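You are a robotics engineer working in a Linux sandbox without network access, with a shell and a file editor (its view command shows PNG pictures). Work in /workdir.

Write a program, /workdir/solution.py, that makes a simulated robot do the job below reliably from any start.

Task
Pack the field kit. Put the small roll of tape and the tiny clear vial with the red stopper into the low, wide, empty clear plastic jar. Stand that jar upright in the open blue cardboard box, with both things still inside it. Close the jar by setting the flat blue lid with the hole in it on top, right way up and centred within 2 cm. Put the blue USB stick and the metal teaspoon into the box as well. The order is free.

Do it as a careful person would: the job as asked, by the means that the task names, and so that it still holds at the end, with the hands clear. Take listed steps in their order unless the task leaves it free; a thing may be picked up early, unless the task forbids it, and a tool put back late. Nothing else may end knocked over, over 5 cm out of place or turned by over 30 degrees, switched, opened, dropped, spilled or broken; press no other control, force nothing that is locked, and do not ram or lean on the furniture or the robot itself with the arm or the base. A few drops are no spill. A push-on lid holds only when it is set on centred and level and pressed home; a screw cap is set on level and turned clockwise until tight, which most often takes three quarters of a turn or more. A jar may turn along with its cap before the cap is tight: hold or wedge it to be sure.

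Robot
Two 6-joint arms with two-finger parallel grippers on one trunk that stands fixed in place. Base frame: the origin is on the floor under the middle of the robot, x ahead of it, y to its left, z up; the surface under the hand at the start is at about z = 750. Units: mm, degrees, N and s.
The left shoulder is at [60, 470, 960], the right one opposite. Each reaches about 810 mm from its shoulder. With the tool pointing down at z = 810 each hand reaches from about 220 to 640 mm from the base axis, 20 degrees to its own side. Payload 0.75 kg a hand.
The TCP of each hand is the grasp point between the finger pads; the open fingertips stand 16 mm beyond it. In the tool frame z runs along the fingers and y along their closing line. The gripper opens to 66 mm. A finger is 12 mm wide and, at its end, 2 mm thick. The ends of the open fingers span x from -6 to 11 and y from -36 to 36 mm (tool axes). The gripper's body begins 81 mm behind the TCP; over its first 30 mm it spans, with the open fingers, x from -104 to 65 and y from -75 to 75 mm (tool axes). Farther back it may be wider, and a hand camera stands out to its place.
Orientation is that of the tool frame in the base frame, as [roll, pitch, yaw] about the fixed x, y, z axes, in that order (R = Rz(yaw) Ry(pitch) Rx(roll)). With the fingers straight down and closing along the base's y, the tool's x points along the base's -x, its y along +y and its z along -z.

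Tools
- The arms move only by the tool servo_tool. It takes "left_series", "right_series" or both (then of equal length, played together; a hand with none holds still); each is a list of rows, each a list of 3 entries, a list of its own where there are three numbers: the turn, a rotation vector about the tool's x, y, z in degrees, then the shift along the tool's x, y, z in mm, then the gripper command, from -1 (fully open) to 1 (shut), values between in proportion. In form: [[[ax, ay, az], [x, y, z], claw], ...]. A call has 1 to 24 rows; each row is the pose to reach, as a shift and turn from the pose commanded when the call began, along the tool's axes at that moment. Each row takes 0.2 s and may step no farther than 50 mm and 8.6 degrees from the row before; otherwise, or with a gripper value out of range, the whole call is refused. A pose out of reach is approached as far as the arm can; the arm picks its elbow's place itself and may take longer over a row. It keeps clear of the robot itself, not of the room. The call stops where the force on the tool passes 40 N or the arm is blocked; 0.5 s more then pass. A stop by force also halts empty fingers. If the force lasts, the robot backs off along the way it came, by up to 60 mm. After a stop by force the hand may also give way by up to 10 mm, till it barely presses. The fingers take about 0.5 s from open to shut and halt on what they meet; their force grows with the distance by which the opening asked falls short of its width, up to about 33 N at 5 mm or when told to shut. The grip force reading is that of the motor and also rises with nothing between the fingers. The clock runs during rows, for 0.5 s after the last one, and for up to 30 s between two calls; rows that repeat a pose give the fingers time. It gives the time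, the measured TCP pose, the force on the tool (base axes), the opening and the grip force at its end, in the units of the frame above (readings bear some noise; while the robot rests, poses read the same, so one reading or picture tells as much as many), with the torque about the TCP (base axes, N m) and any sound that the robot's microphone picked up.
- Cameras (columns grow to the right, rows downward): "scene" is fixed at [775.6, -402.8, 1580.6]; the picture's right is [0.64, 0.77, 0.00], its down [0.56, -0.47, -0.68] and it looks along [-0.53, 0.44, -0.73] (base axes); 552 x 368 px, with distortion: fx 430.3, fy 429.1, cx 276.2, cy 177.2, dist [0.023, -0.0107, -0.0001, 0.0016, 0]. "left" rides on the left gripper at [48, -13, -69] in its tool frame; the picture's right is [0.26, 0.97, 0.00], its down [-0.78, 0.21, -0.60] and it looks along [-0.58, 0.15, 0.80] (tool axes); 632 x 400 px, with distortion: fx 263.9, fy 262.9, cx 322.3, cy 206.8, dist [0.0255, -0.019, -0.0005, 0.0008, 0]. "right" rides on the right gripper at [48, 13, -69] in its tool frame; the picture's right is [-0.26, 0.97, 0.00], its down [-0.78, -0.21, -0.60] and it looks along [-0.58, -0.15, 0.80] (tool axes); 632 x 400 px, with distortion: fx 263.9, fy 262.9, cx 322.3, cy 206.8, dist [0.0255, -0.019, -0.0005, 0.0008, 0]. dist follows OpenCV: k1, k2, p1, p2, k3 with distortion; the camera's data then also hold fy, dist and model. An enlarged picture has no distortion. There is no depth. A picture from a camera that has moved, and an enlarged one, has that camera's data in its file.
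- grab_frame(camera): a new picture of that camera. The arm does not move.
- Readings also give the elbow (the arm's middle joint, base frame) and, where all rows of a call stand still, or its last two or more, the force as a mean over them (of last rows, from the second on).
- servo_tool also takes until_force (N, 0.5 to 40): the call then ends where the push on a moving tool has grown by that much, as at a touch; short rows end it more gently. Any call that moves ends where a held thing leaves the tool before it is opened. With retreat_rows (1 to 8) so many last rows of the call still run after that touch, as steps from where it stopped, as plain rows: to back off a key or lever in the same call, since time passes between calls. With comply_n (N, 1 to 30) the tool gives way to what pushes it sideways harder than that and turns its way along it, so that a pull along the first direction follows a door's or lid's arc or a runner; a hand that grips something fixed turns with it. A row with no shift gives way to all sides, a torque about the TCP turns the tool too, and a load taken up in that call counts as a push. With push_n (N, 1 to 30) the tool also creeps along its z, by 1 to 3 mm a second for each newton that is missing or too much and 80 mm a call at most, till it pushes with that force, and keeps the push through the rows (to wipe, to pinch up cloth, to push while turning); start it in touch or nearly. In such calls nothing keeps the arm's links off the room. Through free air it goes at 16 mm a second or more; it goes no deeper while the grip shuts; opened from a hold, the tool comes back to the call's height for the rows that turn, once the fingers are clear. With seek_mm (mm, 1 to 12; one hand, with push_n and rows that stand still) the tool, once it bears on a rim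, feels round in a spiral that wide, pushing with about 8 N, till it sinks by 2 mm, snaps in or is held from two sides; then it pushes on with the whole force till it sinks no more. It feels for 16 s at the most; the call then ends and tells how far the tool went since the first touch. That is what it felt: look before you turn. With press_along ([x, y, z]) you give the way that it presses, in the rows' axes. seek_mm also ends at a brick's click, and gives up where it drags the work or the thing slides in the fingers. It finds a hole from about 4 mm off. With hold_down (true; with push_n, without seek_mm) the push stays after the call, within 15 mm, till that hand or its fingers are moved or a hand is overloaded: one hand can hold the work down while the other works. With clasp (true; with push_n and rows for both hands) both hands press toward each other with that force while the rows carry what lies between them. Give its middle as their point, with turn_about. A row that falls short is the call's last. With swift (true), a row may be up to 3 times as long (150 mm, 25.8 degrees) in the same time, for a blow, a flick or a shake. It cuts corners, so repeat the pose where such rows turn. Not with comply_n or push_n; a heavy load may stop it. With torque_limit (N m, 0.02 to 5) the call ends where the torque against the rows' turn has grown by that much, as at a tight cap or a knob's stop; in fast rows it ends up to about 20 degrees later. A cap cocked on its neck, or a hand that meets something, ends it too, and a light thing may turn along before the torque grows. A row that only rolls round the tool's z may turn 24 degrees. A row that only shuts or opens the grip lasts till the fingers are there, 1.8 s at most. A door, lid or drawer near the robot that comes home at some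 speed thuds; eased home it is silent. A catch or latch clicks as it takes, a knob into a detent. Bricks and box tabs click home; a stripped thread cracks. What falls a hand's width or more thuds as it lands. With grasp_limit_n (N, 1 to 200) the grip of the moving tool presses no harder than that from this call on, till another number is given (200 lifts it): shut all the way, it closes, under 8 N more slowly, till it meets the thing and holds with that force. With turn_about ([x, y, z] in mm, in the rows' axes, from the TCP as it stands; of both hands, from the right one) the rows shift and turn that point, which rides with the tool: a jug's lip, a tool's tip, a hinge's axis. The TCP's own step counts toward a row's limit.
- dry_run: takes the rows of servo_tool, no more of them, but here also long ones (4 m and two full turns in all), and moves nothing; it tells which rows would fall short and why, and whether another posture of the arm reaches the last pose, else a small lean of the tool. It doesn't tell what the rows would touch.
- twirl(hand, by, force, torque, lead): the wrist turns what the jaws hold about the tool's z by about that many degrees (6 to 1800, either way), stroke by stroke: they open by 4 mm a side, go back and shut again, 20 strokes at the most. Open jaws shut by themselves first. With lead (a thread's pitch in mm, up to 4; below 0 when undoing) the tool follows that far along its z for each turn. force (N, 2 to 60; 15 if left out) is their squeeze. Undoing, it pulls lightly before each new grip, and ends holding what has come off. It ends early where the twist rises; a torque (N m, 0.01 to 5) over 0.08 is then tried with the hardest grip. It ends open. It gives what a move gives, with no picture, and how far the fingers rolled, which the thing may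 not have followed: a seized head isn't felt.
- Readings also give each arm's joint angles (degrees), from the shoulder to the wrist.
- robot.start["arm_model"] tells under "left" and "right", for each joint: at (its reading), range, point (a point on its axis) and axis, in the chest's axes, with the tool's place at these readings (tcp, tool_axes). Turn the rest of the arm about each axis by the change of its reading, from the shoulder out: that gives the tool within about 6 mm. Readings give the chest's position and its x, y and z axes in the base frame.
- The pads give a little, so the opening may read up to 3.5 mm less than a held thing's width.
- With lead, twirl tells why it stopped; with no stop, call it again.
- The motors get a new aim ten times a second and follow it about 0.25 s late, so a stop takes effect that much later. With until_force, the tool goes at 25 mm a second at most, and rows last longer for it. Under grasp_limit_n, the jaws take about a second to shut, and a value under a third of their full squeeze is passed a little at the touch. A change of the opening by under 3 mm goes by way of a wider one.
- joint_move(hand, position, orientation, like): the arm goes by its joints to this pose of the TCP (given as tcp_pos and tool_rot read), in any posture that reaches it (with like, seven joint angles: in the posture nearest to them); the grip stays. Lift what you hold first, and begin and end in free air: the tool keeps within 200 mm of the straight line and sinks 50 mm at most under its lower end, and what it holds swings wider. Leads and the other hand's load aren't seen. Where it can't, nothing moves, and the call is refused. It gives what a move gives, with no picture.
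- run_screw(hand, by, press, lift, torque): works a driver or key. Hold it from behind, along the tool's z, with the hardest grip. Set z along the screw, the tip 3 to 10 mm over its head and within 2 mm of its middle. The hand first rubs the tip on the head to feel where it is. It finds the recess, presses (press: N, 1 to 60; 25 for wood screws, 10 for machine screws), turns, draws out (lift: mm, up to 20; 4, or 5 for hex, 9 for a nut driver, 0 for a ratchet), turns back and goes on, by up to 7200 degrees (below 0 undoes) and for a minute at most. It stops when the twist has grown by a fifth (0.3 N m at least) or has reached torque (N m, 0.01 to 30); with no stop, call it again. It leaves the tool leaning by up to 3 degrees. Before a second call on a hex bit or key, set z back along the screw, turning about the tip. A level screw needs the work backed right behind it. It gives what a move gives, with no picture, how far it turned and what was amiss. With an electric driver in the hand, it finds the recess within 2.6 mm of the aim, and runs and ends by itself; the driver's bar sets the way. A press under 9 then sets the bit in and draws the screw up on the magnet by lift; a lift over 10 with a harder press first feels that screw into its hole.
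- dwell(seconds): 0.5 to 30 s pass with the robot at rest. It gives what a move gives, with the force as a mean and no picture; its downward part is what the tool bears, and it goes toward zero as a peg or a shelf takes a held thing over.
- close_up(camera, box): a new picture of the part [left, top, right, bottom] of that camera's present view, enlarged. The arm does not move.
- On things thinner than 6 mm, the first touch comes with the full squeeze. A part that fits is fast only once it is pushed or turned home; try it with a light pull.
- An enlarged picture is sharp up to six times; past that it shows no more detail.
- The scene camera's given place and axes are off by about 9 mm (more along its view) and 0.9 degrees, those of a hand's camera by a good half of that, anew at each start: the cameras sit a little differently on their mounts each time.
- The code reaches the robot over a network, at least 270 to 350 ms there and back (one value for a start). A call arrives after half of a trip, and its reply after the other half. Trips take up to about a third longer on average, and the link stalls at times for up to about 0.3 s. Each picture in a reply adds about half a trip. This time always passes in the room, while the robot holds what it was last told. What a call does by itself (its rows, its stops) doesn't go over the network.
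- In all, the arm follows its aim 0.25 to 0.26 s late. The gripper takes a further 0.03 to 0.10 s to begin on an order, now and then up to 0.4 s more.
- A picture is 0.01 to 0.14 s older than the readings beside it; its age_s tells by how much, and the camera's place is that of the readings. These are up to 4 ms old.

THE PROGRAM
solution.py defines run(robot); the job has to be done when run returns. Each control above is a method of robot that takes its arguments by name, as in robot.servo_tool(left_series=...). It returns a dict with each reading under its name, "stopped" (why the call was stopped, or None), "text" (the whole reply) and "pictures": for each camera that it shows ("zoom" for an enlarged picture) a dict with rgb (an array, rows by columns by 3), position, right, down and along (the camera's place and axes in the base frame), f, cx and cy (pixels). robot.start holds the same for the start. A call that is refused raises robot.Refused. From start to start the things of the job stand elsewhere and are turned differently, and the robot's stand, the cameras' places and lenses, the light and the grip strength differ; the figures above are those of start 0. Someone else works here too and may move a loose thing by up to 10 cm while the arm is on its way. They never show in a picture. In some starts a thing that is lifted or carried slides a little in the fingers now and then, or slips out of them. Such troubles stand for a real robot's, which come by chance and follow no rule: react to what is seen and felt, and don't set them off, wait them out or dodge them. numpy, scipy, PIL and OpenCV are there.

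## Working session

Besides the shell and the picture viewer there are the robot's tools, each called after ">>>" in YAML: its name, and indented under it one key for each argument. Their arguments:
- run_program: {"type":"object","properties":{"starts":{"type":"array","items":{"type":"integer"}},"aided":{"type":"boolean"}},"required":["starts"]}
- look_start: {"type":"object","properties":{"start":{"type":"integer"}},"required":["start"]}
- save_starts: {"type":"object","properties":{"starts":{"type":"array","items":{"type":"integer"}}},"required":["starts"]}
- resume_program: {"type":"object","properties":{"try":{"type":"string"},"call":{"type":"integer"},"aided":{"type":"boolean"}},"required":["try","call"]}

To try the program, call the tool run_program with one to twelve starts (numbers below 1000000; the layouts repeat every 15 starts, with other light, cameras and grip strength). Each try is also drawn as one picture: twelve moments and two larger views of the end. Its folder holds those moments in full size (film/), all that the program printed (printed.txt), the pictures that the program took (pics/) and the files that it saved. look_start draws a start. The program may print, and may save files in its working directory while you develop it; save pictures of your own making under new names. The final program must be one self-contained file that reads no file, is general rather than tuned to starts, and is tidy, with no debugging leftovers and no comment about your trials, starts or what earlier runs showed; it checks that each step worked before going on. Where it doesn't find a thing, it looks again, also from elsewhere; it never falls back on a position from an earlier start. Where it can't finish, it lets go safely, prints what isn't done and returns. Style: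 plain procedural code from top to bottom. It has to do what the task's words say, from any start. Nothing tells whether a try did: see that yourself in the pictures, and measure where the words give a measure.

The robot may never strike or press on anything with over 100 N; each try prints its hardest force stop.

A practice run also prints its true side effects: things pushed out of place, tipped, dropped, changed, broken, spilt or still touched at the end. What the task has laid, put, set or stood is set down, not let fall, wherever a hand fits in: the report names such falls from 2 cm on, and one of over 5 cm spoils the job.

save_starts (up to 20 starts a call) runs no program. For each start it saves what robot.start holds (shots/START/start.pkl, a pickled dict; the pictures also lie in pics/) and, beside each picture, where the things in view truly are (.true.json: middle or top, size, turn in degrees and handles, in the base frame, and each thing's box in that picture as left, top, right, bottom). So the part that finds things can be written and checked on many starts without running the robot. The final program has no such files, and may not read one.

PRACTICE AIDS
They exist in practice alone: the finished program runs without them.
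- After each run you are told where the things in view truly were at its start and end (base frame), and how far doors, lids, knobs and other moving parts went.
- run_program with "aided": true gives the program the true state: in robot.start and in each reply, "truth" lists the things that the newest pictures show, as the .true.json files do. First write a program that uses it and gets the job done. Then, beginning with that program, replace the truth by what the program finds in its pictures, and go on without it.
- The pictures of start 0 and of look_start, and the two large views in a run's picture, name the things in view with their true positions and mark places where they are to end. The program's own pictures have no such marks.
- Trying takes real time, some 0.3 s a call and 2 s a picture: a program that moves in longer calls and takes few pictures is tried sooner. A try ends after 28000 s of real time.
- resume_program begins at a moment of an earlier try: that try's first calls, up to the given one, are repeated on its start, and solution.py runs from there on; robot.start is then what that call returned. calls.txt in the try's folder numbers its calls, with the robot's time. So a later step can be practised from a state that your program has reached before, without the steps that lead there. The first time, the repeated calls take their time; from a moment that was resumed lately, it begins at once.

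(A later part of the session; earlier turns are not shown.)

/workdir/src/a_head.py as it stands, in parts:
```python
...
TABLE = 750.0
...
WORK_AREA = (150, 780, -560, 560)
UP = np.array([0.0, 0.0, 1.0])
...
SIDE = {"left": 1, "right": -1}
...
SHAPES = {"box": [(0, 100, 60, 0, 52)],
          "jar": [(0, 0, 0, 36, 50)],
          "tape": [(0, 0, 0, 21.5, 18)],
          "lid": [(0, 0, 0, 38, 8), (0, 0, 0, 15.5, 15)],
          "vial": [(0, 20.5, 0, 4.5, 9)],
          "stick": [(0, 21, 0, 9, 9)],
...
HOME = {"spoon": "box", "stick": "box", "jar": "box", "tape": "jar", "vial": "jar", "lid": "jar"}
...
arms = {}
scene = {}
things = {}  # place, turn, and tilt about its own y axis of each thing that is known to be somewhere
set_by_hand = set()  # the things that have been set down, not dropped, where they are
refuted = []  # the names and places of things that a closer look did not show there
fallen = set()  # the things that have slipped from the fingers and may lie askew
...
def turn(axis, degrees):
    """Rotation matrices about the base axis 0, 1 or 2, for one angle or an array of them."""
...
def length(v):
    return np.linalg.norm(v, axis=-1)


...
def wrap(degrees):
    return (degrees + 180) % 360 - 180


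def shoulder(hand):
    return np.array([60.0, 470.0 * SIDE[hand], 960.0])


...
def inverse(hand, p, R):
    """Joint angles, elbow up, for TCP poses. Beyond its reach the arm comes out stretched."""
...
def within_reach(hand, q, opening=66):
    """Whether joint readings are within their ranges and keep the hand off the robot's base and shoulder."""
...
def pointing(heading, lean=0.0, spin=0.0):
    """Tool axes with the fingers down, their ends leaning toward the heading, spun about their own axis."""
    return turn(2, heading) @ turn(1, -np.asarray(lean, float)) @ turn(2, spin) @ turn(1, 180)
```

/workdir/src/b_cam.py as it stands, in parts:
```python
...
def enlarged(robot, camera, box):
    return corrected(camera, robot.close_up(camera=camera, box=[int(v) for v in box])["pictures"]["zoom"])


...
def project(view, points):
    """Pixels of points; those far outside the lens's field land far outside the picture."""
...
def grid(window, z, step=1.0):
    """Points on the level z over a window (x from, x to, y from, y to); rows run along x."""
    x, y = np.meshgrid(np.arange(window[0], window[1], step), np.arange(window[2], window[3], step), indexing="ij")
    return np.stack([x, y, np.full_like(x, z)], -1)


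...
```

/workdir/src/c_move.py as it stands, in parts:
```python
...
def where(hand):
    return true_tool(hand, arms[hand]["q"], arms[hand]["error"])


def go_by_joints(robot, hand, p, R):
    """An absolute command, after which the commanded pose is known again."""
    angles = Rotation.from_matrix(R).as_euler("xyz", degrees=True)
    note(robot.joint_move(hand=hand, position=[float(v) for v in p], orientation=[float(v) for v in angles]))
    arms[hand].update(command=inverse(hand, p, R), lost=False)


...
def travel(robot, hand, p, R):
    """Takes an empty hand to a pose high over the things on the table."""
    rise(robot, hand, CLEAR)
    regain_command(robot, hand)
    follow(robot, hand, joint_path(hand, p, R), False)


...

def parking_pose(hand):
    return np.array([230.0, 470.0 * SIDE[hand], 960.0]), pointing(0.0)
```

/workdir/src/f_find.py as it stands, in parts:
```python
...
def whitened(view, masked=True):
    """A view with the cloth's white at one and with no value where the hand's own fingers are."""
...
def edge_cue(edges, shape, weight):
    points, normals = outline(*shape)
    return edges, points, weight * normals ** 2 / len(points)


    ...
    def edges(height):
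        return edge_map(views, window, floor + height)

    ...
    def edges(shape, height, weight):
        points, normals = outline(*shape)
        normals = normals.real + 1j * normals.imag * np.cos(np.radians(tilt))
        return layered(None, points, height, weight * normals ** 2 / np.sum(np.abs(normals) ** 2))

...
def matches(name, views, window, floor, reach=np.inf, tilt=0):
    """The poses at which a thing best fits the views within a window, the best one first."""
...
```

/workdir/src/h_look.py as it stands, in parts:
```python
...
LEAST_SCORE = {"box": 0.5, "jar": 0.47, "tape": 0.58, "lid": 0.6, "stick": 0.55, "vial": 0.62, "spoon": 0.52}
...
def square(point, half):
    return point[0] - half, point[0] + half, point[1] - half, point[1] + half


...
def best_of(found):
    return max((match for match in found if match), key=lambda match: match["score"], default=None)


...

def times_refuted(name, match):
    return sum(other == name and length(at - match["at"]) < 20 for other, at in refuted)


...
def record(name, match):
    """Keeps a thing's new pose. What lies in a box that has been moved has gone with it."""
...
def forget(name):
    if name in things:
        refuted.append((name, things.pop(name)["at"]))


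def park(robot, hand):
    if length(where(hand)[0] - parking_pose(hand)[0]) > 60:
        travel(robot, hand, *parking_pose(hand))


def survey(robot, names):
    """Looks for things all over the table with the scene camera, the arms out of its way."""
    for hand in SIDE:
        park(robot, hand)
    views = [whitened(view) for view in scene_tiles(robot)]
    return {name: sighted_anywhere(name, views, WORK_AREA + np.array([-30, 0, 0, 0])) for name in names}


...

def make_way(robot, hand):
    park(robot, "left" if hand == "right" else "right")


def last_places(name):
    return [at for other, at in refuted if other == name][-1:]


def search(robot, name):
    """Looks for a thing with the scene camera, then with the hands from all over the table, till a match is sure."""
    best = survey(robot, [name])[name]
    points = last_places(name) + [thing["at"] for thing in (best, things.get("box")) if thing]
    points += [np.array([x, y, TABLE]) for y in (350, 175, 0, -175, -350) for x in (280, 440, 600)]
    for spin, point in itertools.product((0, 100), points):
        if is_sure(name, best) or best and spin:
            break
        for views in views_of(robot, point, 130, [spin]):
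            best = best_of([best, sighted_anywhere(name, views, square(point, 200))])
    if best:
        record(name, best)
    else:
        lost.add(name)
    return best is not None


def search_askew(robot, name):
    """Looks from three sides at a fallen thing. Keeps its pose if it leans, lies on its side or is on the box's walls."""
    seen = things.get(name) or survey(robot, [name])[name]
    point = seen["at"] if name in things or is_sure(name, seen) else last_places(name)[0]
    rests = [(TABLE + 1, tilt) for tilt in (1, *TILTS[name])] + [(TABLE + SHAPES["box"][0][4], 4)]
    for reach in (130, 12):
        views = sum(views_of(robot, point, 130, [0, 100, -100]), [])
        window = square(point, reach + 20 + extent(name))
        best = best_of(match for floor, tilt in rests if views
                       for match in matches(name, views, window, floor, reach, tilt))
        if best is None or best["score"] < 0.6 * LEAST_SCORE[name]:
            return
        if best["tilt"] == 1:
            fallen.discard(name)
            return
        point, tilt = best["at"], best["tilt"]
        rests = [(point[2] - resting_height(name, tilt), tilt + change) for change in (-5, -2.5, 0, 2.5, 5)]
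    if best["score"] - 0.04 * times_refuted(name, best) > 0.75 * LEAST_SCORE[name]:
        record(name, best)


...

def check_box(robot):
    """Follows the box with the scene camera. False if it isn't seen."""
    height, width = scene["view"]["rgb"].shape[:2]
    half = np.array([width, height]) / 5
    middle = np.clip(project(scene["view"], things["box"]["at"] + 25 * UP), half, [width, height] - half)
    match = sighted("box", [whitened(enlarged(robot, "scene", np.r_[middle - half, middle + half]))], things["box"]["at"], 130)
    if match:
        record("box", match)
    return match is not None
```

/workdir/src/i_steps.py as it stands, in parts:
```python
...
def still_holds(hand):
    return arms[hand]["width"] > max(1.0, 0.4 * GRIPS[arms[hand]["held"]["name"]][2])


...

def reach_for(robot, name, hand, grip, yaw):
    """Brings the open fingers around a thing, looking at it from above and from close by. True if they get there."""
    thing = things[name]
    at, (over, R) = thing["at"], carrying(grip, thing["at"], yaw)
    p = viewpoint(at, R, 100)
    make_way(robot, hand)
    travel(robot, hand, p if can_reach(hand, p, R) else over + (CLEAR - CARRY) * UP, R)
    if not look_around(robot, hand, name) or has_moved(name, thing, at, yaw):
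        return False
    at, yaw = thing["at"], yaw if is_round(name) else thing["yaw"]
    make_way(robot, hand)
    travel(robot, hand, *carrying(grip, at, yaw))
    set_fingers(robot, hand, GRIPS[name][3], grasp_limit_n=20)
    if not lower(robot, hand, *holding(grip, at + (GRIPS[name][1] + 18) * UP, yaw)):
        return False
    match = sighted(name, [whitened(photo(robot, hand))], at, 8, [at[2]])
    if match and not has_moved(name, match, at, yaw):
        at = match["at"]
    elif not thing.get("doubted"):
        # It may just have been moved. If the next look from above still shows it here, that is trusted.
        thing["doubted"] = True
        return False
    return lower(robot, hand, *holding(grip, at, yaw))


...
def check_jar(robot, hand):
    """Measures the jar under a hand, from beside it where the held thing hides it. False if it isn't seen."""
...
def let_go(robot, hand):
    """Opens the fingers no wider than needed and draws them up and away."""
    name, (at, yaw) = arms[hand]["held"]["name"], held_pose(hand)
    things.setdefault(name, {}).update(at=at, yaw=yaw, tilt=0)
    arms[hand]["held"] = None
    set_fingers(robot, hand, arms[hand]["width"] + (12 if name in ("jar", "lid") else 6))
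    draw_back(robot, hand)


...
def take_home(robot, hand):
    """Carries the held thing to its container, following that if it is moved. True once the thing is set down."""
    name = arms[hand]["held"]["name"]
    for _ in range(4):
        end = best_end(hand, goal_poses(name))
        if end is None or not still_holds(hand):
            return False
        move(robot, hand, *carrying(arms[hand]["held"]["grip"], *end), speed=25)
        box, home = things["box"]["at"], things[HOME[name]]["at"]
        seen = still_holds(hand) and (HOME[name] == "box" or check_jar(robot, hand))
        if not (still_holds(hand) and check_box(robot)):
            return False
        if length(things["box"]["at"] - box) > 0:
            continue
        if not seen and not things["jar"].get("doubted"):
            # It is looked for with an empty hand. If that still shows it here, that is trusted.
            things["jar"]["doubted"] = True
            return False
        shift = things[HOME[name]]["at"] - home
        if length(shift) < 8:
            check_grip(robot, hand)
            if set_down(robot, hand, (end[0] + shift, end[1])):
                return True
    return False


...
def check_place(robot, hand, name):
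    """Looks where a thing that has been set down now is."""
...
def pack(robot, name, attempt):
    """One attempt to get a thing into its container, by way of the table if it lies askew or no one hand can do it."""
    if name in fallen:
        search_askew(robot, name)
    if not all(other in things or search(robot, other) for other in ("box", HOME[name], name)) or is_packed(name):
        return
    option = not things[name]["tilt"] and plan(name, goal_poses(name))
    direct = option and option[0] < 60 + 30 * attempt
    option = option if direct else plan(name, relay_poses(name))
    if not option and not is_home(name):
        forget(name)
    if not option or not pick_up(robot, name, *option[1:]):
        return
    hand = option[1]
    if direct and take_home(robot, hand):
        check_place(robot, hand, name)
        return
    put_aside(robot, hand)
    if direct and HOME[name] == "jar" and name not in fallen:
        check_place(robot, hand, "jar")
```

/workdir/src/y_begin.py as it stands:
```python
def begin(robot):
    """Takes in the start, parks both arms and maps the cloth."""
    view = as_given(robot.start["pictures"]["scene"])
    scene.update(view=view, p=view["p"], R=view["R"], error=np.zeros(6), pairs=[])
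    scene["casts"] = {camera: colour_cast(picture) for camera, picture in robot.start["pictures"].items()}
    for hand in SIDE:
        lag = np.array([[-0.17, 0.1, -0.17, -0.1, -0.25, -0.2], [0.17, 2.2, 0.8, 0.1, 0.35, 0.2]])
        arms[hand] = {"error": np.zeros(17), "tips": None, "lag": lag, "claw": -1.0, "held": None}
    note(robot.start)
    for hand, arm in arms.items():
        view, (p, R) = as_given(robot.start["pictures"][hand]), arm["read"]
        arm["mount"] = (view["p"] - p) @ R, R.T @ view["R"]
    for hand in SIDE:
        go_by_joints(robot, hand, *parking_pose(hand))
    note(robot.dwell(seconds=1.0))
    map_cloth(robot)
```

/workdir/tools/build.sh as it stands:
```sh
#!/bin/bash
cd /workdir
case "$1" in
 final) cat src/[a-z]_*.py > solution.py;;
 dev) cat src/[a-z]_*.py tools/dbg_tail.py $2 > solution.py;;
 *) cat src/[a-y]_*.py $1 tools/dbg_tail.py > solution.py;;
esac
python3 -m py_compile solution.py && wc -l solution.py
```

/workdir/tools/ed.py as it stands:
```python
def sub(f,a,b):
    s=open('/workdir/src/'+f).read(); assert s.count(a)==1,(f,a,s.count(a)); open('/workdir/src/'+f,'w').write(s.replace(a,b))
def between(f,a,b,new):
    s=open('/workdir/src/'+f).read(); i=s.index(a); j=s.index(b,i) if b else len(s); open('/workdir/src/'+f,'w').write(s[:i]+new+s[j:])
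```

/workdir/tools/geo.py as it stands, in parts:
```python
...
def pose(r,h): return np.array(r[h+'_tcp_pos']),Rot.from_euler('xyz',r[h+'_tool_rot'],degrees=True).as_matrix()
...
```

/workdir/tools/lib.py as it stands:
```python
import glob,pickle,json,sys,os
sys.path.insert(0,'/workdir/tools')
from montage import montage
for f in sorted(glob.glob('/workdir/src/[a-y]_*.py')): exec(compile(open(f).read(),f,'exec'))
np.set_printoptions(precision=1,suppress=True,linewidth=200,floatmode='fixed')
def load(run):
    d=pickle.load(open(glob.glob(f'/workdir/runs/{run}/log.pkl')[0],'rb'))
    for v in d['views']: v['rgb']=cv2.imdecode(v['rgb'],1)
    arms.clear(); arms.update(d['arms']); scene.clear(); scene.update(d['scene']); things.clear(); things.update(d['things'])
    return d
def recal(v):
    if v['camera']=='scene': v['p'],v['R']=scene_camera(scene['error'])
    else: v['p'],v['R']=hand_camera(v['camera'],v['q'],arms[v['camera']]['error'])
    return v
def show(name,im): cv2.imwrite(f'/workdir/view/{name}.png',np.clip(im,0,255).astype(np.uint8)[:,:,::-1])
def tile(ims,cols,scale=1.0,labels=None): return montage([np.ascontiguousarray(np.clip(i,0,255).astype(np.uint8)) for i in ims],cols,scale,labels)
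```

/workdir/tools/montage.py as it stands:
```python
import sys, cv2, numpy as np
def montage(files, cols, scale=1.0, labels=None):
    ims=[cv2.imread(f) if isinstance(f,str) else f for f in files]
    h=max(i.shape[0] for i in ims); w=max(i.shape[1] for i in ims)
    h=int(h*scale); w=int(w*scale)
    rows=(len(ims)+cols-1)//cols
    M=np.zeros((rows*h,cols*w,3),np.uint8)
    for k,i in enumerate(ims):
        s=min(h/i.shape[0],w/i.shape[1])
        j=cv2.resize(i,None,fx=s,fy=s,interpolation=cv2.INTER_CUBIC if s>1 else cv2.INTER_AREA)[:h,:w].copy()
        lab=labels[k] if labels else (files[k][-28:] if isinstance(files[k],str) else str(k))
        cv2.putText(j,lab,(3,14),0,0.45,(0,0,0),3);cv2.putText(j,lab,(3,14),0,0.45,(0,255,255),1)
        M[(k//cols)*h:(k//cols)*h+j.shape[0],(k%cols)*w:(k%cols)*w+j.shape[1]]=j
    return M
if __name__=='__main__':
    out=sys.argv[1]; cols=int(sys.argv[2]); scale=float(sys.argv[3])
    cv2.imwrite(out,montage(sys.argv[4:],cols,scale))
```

```bash
cd /workdir/tools; cp -r ../src ../old/src_015; python3 - <<'E'
from ed import *
between('c_move.py','def parking_pose(hand):',None,'''def hidden_share(hand, p, R):
    """The share of the work area that an arm hides from the scene camera, with its tool at a pose."""
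    q = inverse(hand, p, R)
    elbow = shoulder(hand) + turn(2, q[0]) @ turn(1, q[1]) @ [60.0, 0.0, 300.0]
    joints = np.array([shoulder(hand), elbow, p - 200 * R[:, 2], p])
    links = np.linspace(joints[:-1], joints[1:], 9).reshape(-1, 3) - scene["p"]
    rays = grid(WORK_AREA, TABLE, 20) - scene["p"]
    along = rays / length(rays)[..., None] @ links.T
    return (length(links) ** 2 - along ** 2 < 70 ** 2).any(-1).mean()


def parking_pose(hand):
    """Where an arm waits: drawn in, or swung outward if it hides clearly less of the table there."""
    poses = [(shoulder(hand) + turn(2, heading * SIDE[hand]) @ [reach, 0, 0], pointing(heading * SIDE[hand]))
             for heading, reach in ((0, 170), (60, 170), (60, 320))]
    return poses[np.argmin([hidden_share(hand, *pose) + 0.05 * k for k, pose in enumerate(poses)])]


def park(robot, hand):
    if length(where(hand)[0] - arms[hand]["parking"][0]) > 60:
        travel(robot, hand, *arms[hand]["parking"])


def make_way(robot, hand):
    """Parks the other arm."""
    park(robot, "left" if hand == "right" else "right")


''')
between('h_look.py','def park(robot, hand):','def survey(','')
between('h_look.py','def make_way(robot, hand):','def search(','')
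sub('y_begin.py','''        go_by_joints(robot, hand, *parking_pose(hand))
''','''        arms[hand]["parking"] = parking_pose(hand)
        go_by_joints(robot, hand, *arms[hand]["parking"])
''')
sub('h_look.py','''def times_refuted(name, match):
    return sum(other == name and length(at - match["at"]) < 20 for other, at in refuted)
''','''def times_refuted(name, match):
    return sum(length(at - match["at"]) < 20 for at in refuted[name])
''')
sub('h_look.py','''        refuted.append((name, things.pop(name)["at"]))''','''        refuted[name].append(things.pop(name)["at"])''')
sub('a_head.py','''refuted = []  # the names and places of things that a closer look did not show there''','''refuted = {name: [] for name in SHAPES}  # the places where a thing was thought to be and then was not''')
sub('h_look.py','''    points = last_places(name) + [thing["at"] for thing in (best, things.get("box")) if thing]
''','''    if best:
        best["score"] -= 0.08 * len(refuted[name])
    points = refuted[name][-1:] + [thing["at"] for thing in (best, things.get("box")) if thing]
''')
sub('h_look.py','last_places(name)[0]','refuted[name][-1]')
between('h_look.py','def check_box(robot):',None,'''def check_box(robot):
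    """Follows the box with the scene camera. The arm hides part of it, so a weak match at its old place will do."""
    at, size = things["box"]["at"], np.array(scene["view"]["rgb"].shape[1::-1])
    middle = np.clip(project(scene["view"], at + 25 * UP), size / 5, size - size / 5)
    view = whitened(enlarged(robot, "scene", np.r_[middle - size / 5, middle + size / 5]))
    match = best_of(matches("box", [view], square(at, 280), TABLE, 130))
    if match is None or match["score"] < (0.3 if length(match["at"] - at) < 5 else LEAST_SCORE["box"]):
        return False
    record("box", match)
    return True


''')
sub('i_steps.py','''    things.setdefault(name, {}).update(at=at, yaw=yaw, tilt=0)
''','''    things[name] = {"at": at, "yaw": yaw, "tilt": 0}
''')
between('i_steps.py','''        box, home = things["box"]["at"]''','''        shift = things[HOME''','''        box, home = things["box"]["at"], things[HOME[name]]["at"]
        if not still_holds(hand):
            return False
        seen = check_box(robot)
        if length(things["box"]["at"] - box) > 0:
            continue
        if HOME[name] == "jar":
            seen = check_jar(robot, hand)
        if not still_holds(hand) or not seen and first_doubt(HOME[name]):
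            return False
''')
sub('i_steps.py','''    elif not thing.get("doubted"):
        # It may just have been moved. If the next look from above still shows it here, that is trusted.
        thing["doubted"] = True
        return False
''','''    elif first_doubt(name):
        return False
''')
sub('i_steps.py','''def reach_for(robot''','''def first_doubt(name):
    """True the first time that a last look fails to show a thing. If a clear look then shows it there, that counts."""
    first = "doubted" not in things[name]
    things[name]["doubted"] = True
    return first


def reach_for(robot''')
sub('i_steps.py','''    if direct and HOME[name] == "jar" and name not in fallen:
        check_place(robot, hand, "jar")
''','''    if direct and name not in fallen and search(robot, "box") and HOME[name] == "jar":
        check_place(robot, hand, "jar")
''')
E
sed -n '/^def take_home/,/^def put_aside/p' ../src/i_steps.py; grep -n "refuted\|last_places" ../src/*.py ../tools/trace.py ../tools/stage.py ../tools/t10.py; cat t10.py
```

```text
def take_home(robot, hand):
    """Carries the held thing to its container, following that if it is moved. True once the thing is set down."""
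    name = arms[hand]["held"]["name"]
    for _ in range(4):
        end = best_end(hand, goal_poses(name))
        if end is None or not still_holds(hand):
            return False
        move(robot, hand, *carrying(arms[hand]["held"]["grip"], *end), speed=25)
        box, home = things["box"]["at"], things[HOME[name]]["at"]
        if not still_holds(hand):
            return False
        seen = check_box(robot)
        if length(things["box"]["at"] - box) > 0:
            continue
        if HOME[name] == "jar":
            seen = check_jar(robot, hand)
        if not still_holds(hand) or not seen and first_doubt(HOME[name]):
            return False
        shift = things[HOME[name]]["at"] - home
        if length(shift) < 8:
            check_grip(robot, hand)
            if set_down(robot, hand, (end[0] + shift, end[1])):
                return True
    return False


def put_aside(robot, hand):
../src/a_head.py:50:refuted = {name: [] for name in SHAPES}  # the places where a thing was thought to be and then was not
../src/h_look.py:43:def times_refuted(name, match):
../src/h_look.py:44:    return sum(length(at - match["at"]) < 20 for at in refuted[name])
../src/h_look.py:48:    """The best match of a thing in a window, with less trust in places that have been refuted. Or None."""
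../src/h_look.py:54:        match["score"] -= 0.15 * times_refuted(name, match)
../src/h_look.py:73:        refuted[name].append(things.pop(name)["at"])
../src/h_look.py:112:        best["score"] -= 0.08 * len(refuted[name])
../src/h_look.py:113:    points = refuted[name][-1:] + [thing["at"] for thing in (best, things.get("box")) if thing]
../src/h_look.py:130:    point = seen["at"] if name in things or is_sure(name, seen) else refuted[name][-1]
../src/h_look.py:144:    if best["score"] - 0.04 * times_refuted(name, best) > 0.75 * LEAST_SCORE[name]:
from lib import *
import time
d=load('004_start0')
for h in arms: arms[h]['error']=np.zeros(17)
NAMES={'open kit box':'box','collecting jar':'jar','tape roll':'tape','jar lid':'lid','usb stick':'stick','teaspoon':'spoon','small vial':'vial'}
def layout(s):
    T={}
    for f in glob.glob(f'../shots/{s}/pics/*.true.json'):
        for t in json.load(open(f))['things']: T[t['name']]=t
    things.clear(); set_by_hand.clear()
    for n,m in NAMES.items():
        if n in T: t=T[n]; things[m]={'at':np.array(t['centre'][:2]+[t['foot_top_z'][0]]),'yaw':t['yaw'],'tilt':0}
    things['vial']={'at':things['jar']['at']+[-80,-32,0],'yaw':90.,'tilt':0}
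def sim(name):
    out=''
    for attempt in (1,2,3):
        t0=time.time(); goals=goal_poses(name); o=plan(name,goals); direct=o is not None and o[0]<60+30*attempt
        if not direct: out+='RELAY(%s) '%(o and round(o[0])); goals=relay_poses(name); o=plan(name,goals)
        if not o: return name+' NONE'
        cost,hand,grip,yaw=o
        end=next(e for e in best_poses(name,hand,grip,goals,GRIPS[name][2]+4) if can_go(hand,joints_for(hand,*carrying(grip,things[name]['at'],yaw)),*carrying(grip,*e[1:]),GRIPS[name][2]))
        el=min(joints_for(hand,*f(grip,*x))[2] for f in (holding,carrying) for x in ((things[name]['at'],yaw),end[1:]))
        things[name]={'at':end[1].copy(),'yaw':end[2],'tilt':0}
        if direct: break
    set_by_hand.add(name)
    if name=='tape': things[name]['at'][2]=756
    tip=round(np.degrees(np.arcsin(grip[1][2,1])))
    return out+'%s %s l%d%s c%.0f e%.0f %.0fs'%(name,hand[0],round(np.degrees(np.arcsin(-grip[1][2,0]))),' t%d'%tip if tip else '',cost,el,time.time()-t0)
if __name__=='__main__':
  for s in range(15):
    layout(s)
    print(s,' | '.join(sim(n) for n in HOME),flush=True)
```

```bash
cd /workdir; tools/build.sh final; awk 'length>120{print FILENAME": "FNR": "$0}' src/*.py; python3 -m pyflakes solution.py 2>&1 | head; python3 -m pycodestyle --max-line-length=120 solution.py 2>&1 | head -20; python3 - <<'E'
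import ast,re
s=open('/workdir/solution.py').read(); t=ast.parse(s)
for n in t.body:
    names=[n.name] if isinstance(n,ast.FunctionDef) else [x.id for x in n.targets if isinstance(x,ast.Name)] if isinstance(n,ast.Assign) else []
    for x in names:
        if len(re.findall(r'\b'+x+r'\b',s))<2: print('unused',x)
L=s.split('\n')
for i,l in enumerate(L):
    if (l.startswith('def ') or l.startswith('# ---')) and not (L[i-1]=='' and (L[i-2]=='' and L[i-3]!='' or L[i-2].startswith('# ---'))): print('blank',i+1,l)
E
```

```text
1504 solution.py
src/f_find.py: 44:         likeness = np.clip(2 - np.abs(wrap(h - hue)) / tolerance, 0, 1) * np.clip((s * v / (v + 0.03) / least - 0.6) * 2, 0, 1)
src/f_find.py: 112:     return likeness, (points + offsets[:, None] * normals).ravel(), np.repeat(weight * shares / len(points), len(points))
src/f_find.py: 144:         return [[area_cue(colour(4.5), (21, 1, 1.5, 3), [1, 2.5], [3, 6], 1)], [edge_cue(edges(4.5), (-4, 17, 0, 4), 1)]]
src/h_look.py: 128:     """Looks from three sides at a fallen thing. Keeps its pose if it leans, lies on its side or is on the box's walls."""
python3.13: No module named pyflakes
python3.13: No module named pycodestyle
```

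```bash
cd /workdir/tools; python3 - <<'E'
from ed import *
sub('f_find.py','''        likeness = np.clip(2 - np.abs(wrap(h - hue)) / tolerance, 0, 1) * np.clip((s * v / (v + 0.03) / least - 0.6) * 2, 0, 1)
        layers.append(np.where(seen, likeness, np.nan))
''','''        right_hue = np.clip(2 - np.abs(wrap(h - hue)) / tolerance, 0, 1)
        saturated = np.clip((s * v / (v + 0.03) / least - 0.6) * 2, 0, 1)
        layers.append(np.where(seen, right_hue * saturated, np.nan))
''')
sub('f_find.py','''    return likeness, (points + offsets[:, None] * normals).ravel(), np.repeat(weight * shares / len(points), len(points))
''','''    weights = np.repeat(weight * shares / len(points), len(points))
    return likeness, (points + offsets[:, None] * normals).ravel(), weights
''')
sub('f_find.py','''[3, 6], 1)], [edge_cue(edges(4.5), (-4, 17, 0, 4), 1)]]''','''[3, 6], 1)],
                [edge_cue(edges(4.5), (-4, 17, 0, 4), 1)]]''')
sub('h_look.py','''Keeps its pose if it leans, lies on its side or is on the box's walls."""''','''Keeps its pose if it leans, is on its side or lies on the box."""''')
E
cd ..; tools/build.sh dev tools/trace.py; awk 'length>120{print FILENAME": "FNR": "$0}' src/*.py; cd tools; python3 - <<'E'
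from lib import *
for r in ['015_start46','007_start31','015_start48','015_start52','008_start37','015_start54','006_start28','008_start35','011_start51','004_start3','015_start45']:
    d=load(r); print(r,[(parking_pose(h)[0].round(),bool(within_reach(h,inverse(h,*parking_pose(h))))) for h in SIDE])
E
```

```text
1581 solution.py
015_start46 [(array([220.0, 747.0, 960.0]), True), (array([ 230.0, -470.0,  960.0]), True)]
007_start31 [(array([230.0, 470.0, 960.0]), True), (array([ 230.0, -470.0,  960.0]), True)]
015_start48 [(array([230.0, 470.0, 960.0]), True), (array([ 230.0, -470.0,  960.0]), True)]
015_start52 [(array([230.0, 470.0, 960.0]), True), (array([ 230.0, -470.0,  960.0]), True)]
008_start37 [(array([145.0, 617.0, 960.0]), True), (array([ 230.0, -470.0,  960.0]), True)]
015_start54 [(array([145.0, 617.0, 960.0]), True), (array([ 230.0, -470.0,  960.0]), True)]
006_start28 [(array([230.0, 470.0, 960.0]), True), (array([ 230.0, -470.0,  960.0]), True)]
008_start35 [(array([230.0, 470.0, 960.0]), True), (array([ 230.0, -470.0,  960.0]), True)]
011_start51 [(array([230.0, 470.0, 960.0]), True), (array([ 230.0, -470.0,  960.0]), True)]
004_start3 [(array([230.0, 470.0, 960.0]), True), (array([ 230.0, -470.0,  960.0]), True)]
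015_start45 [(array([230.0, 470.0, 960.0]), True), (array([ 230.0, -470.0,  960.0]), True)]
```

>>> run_program:
  starts: [46,52]

```text
start 46: the program ran to its end; ended at 684 s after 275 calls; force stops 0; side effects: none; picture: runs/017_start46/film.png
truly, at the start (base frame, mm): tape roll middle [308.0, 304.0, 759.0], turned 21.0 degrees; collecting jar middle [615.0, 232.0, 778.0], turned -90.0 degrees; small vial middle [535.0, 196.0, 757.0], turned 0.0 degrees; kit box inside top [349.0, 42.0, 752.0], turned -177.0 degrees; jar lid middle [357.0, 197.0, 757.0], turned -67.0 degrees; usb stick middle [470.0, 233.0, 754.0], turned -18.0 degrees; open kit box middle [349.0, 42.0, 776.0], turned -177.0 degrees; teaspoon middle [395.0, -204.0, 757.0], turned -138.0 degrees; foam disc middle [583.0, 36.0, 767.0], turned 83.0 degrees; filter tube middle [598.0, 34.0, 769.0], turned 83.0 degrees; quartz sand sachet middle [591.0, 99.0, 759.0]; filter tube middle [649.0, 27.0, 769.0], turned 83.0 degrees; vial stopper middle [535.0, 221.0, 758.0], turned 0.0 degrees; enamel dish middle [650.0, -53.0, 756.0], turned -90.0 degrees; funnel middle [637.0, 148.0, 772.0], turned -90.0 degrees; filter tube middle [663.0, 85.0, 769.0], turned -39.0 degrees
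truly, at the end (base frame, mm): tape roll middle [292.0, 51.0, 765.0], turned -9.0 degrees; collecting jar middle [300.0, 52.0, 777.0], turned 142.0 degrees; small vial middle [297.0, 53.0, 778.0], turned -42.0 degrees; kit box inside top [349.0, 42.0, 752.0], turned -177.0 degrees; jar lid middle [300.0, 52.0, 804.0], turned -79.0 degrees; usb stick middle [412.0, 32.0, 756.0], turned 39.0 degrees; open kit box middle [349.0, 42.0, 776.0], turned -177.0 degrees; teaspoon middle [372.0, 43.0, 759.0], turned 38.0 degrees; sponge middle [555.0, -620.0, 766.0]
truly, parts that move: salt jar clasp turns from 0 (shut) to 155 (open) degrees: 155 at the start, 155 to 155 on the way, 155 at the end
p:spoon p:stick p:jar p:tape p:vial p:lid The kit is packed.

start 52: the program ran to its end; ended at 731 s after 279 calls; force stops 0; side effects: none; picture: runs/017_start52/film.png
truly, at the start (base frame, mm): tape roll middle [277.0, 331.0, 759.0], turned -70.0 degrees; collecting jar middle [565.0, 182.0, 778.0], turned -90.0 degrees; small vial middle [485.0, 146.0, 757.0], turned 0.0 degrees; kit box inside top [341.0, -72.0, 752.0], turned -163.0 degrees; jar lid middle [333.0, 92.0, 757.0], turned -17.0 degrees; usb stick middle [393.0, 181.0, 754.0], turned 21.0 degrees; open kit box middle [341.0, -72.0, 776.0], turned -163.0 degrees; teaspoon middle [319.0, -220.0, 757.0], turned -155.0 degrees; porcelain sand sachet middle [525.0, 260.0, 758.0]; small bag middle [600.0, 383.0, 753.0], turned -94.0 degrees; granite sachet middle [637.0, 269.0, 760.0]; vial stopper middle [485.0, 171.0, 758.0], turned 0.0 degrees; lamp head middle [605.0, 380.0, 1303.0], turned to -0.0 degrees (shut 0.0, open 45.0); blue jumper wire middle [673.0, 371.0, 753.0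]; foam disc middle [533.0, -14.0, 767.0], turned 83.0 degrees; three-core jumper wire middle [679.0, 378.0, 753.0]
truly, at the end (base frame, mm): tape roll middle [287.0, -82.0, 765.0], turned -36.0 degrees; collecting jar middle [289.0, -75.0, 777.0], turned -107.0 degrees; small vial middle [288.0, -82.0, 778.0], turned -30.0 degrees; kit box inside top [341.0, -72.0, 752.0], turned -163.0 degrees; jar lid middle [290.0, -73.0, 807.0], turned -13.0 degrees; usb stick middle [414.0, -76.0, 756.0], turned -31.0 degrees; open kit box middle [341.0, -72.0, 776.0], turned -163.0 degrees; teaspoon middle [369.0, -64.0, 759.0], turned -127.0 degrees; sponge middle [505.0, -670.0, 766.0]; porcelain sand sachet middle [525.0, 260.0, 758.0]; small bag middle [600.0, 383.0, 753.0], turned -94.0 degrees
truly, parts that move: lamp head turns from 0 (shut) to 45 (open) degrees: -0 at the start, -0 to -0 on the way, -0 at the end; salt jar clasp turns from 0 (shut) to 155 (open) degrees: 155 at the start, 155 to 155 on the way, 155 at the end
p:spoon p:stick p:jar p:tape p:vial p:lid The kit is packed.
```

```bash
cd /workdir/tools; tail -22 ../runs/017_start52/trace.txt; ls ../runs/017_start52/film; python3 - <<'E'
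from lib import *
d=load('017_start52'); V=d['views']; print([(v['n'],v['stack'][1]) for v in V[-8:]])
E
python3 - <<'E'
from lib import *
d=load('017_start52'); V=d['views']
show('a',tile([v['rgb'] for v in V[-6:]],3,0.85,['%d %s'%(v['n'],v['stack'][1]) for v in V[-6:]]))
E
```

```text
 best_end left = [291.1 -73.7 778.0] y60 
 sighted jar = 0.79 [289.4 -73.2 752.0] y0 d[ 0.2 -1.5  0.0] v54
 sighted vial = 0.96 [292.5 -72.2 824.9] y59 d[0.5 1.0 0.0] v55
 lower left = True w7.4 miss[-0.3  1.2 -0.6]
 let_go left = None w66.0
 take_home left = True 
 sighted jar = 0.85 [289.6 -72.7 752.0] y0 d[0.2 0.5 0.0] v56
 sighted vial = 0.99 [290.6 -75.4 774.0] y60 d[-0.5 -1.5 -3.4] v56
> pack lid call 238
 plan lid = cost 1 left lean -5 tip 0 y260 
 sighted lid = 0.96 [333.0  94.5 750.0] y0 d[ 0.2 -0.2  0.0] v57
 lower left = True w53.8 miss[-0.6 -0.1  0.7]
 sighted lid = 0.99 [333.0  94.5 750.0] y0 d[0.0 0.0 0.0] v58
 lower left = True w53.8 miss[ 0.0 -0.4  0.4]
 pick_up lid left = True w31.2
 best_end left = [289.6 -72.7 801.0] y264 
 sighted jar = 0.80 [290.1 -71.7 752.0] y0 d[0.5 1.0 0.0] v60
 sighted lid = 0.81 [289.0 -71.8 821.3] y0 d[-0.8  0.8  0.0] v61
 lower left = True w31.2 miss[0.5 0.4 0.6]
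 let_go left = None w66.0
 take_home left = True 
 sighted lid = 0.81 [290.1 -70.7 797.0] y0 d[-0.5  0.5 -4.6] v62
00_0s.png
01_22s.png
02_59s.png
03_84s.png
04_112s.png
05_150s.png
06_242s.png
07_302s.png
08_376s.png
09_471s.png
10_614s.png
11_731s.png
[(55, 'check_grip'), (56, 'look_around'), (57, 'look_around'), (58, 'reach_for'), (59, 'check_box'), (60, 'check_jar'), (61, 'check_grip'), (62, 'look_around')]
```

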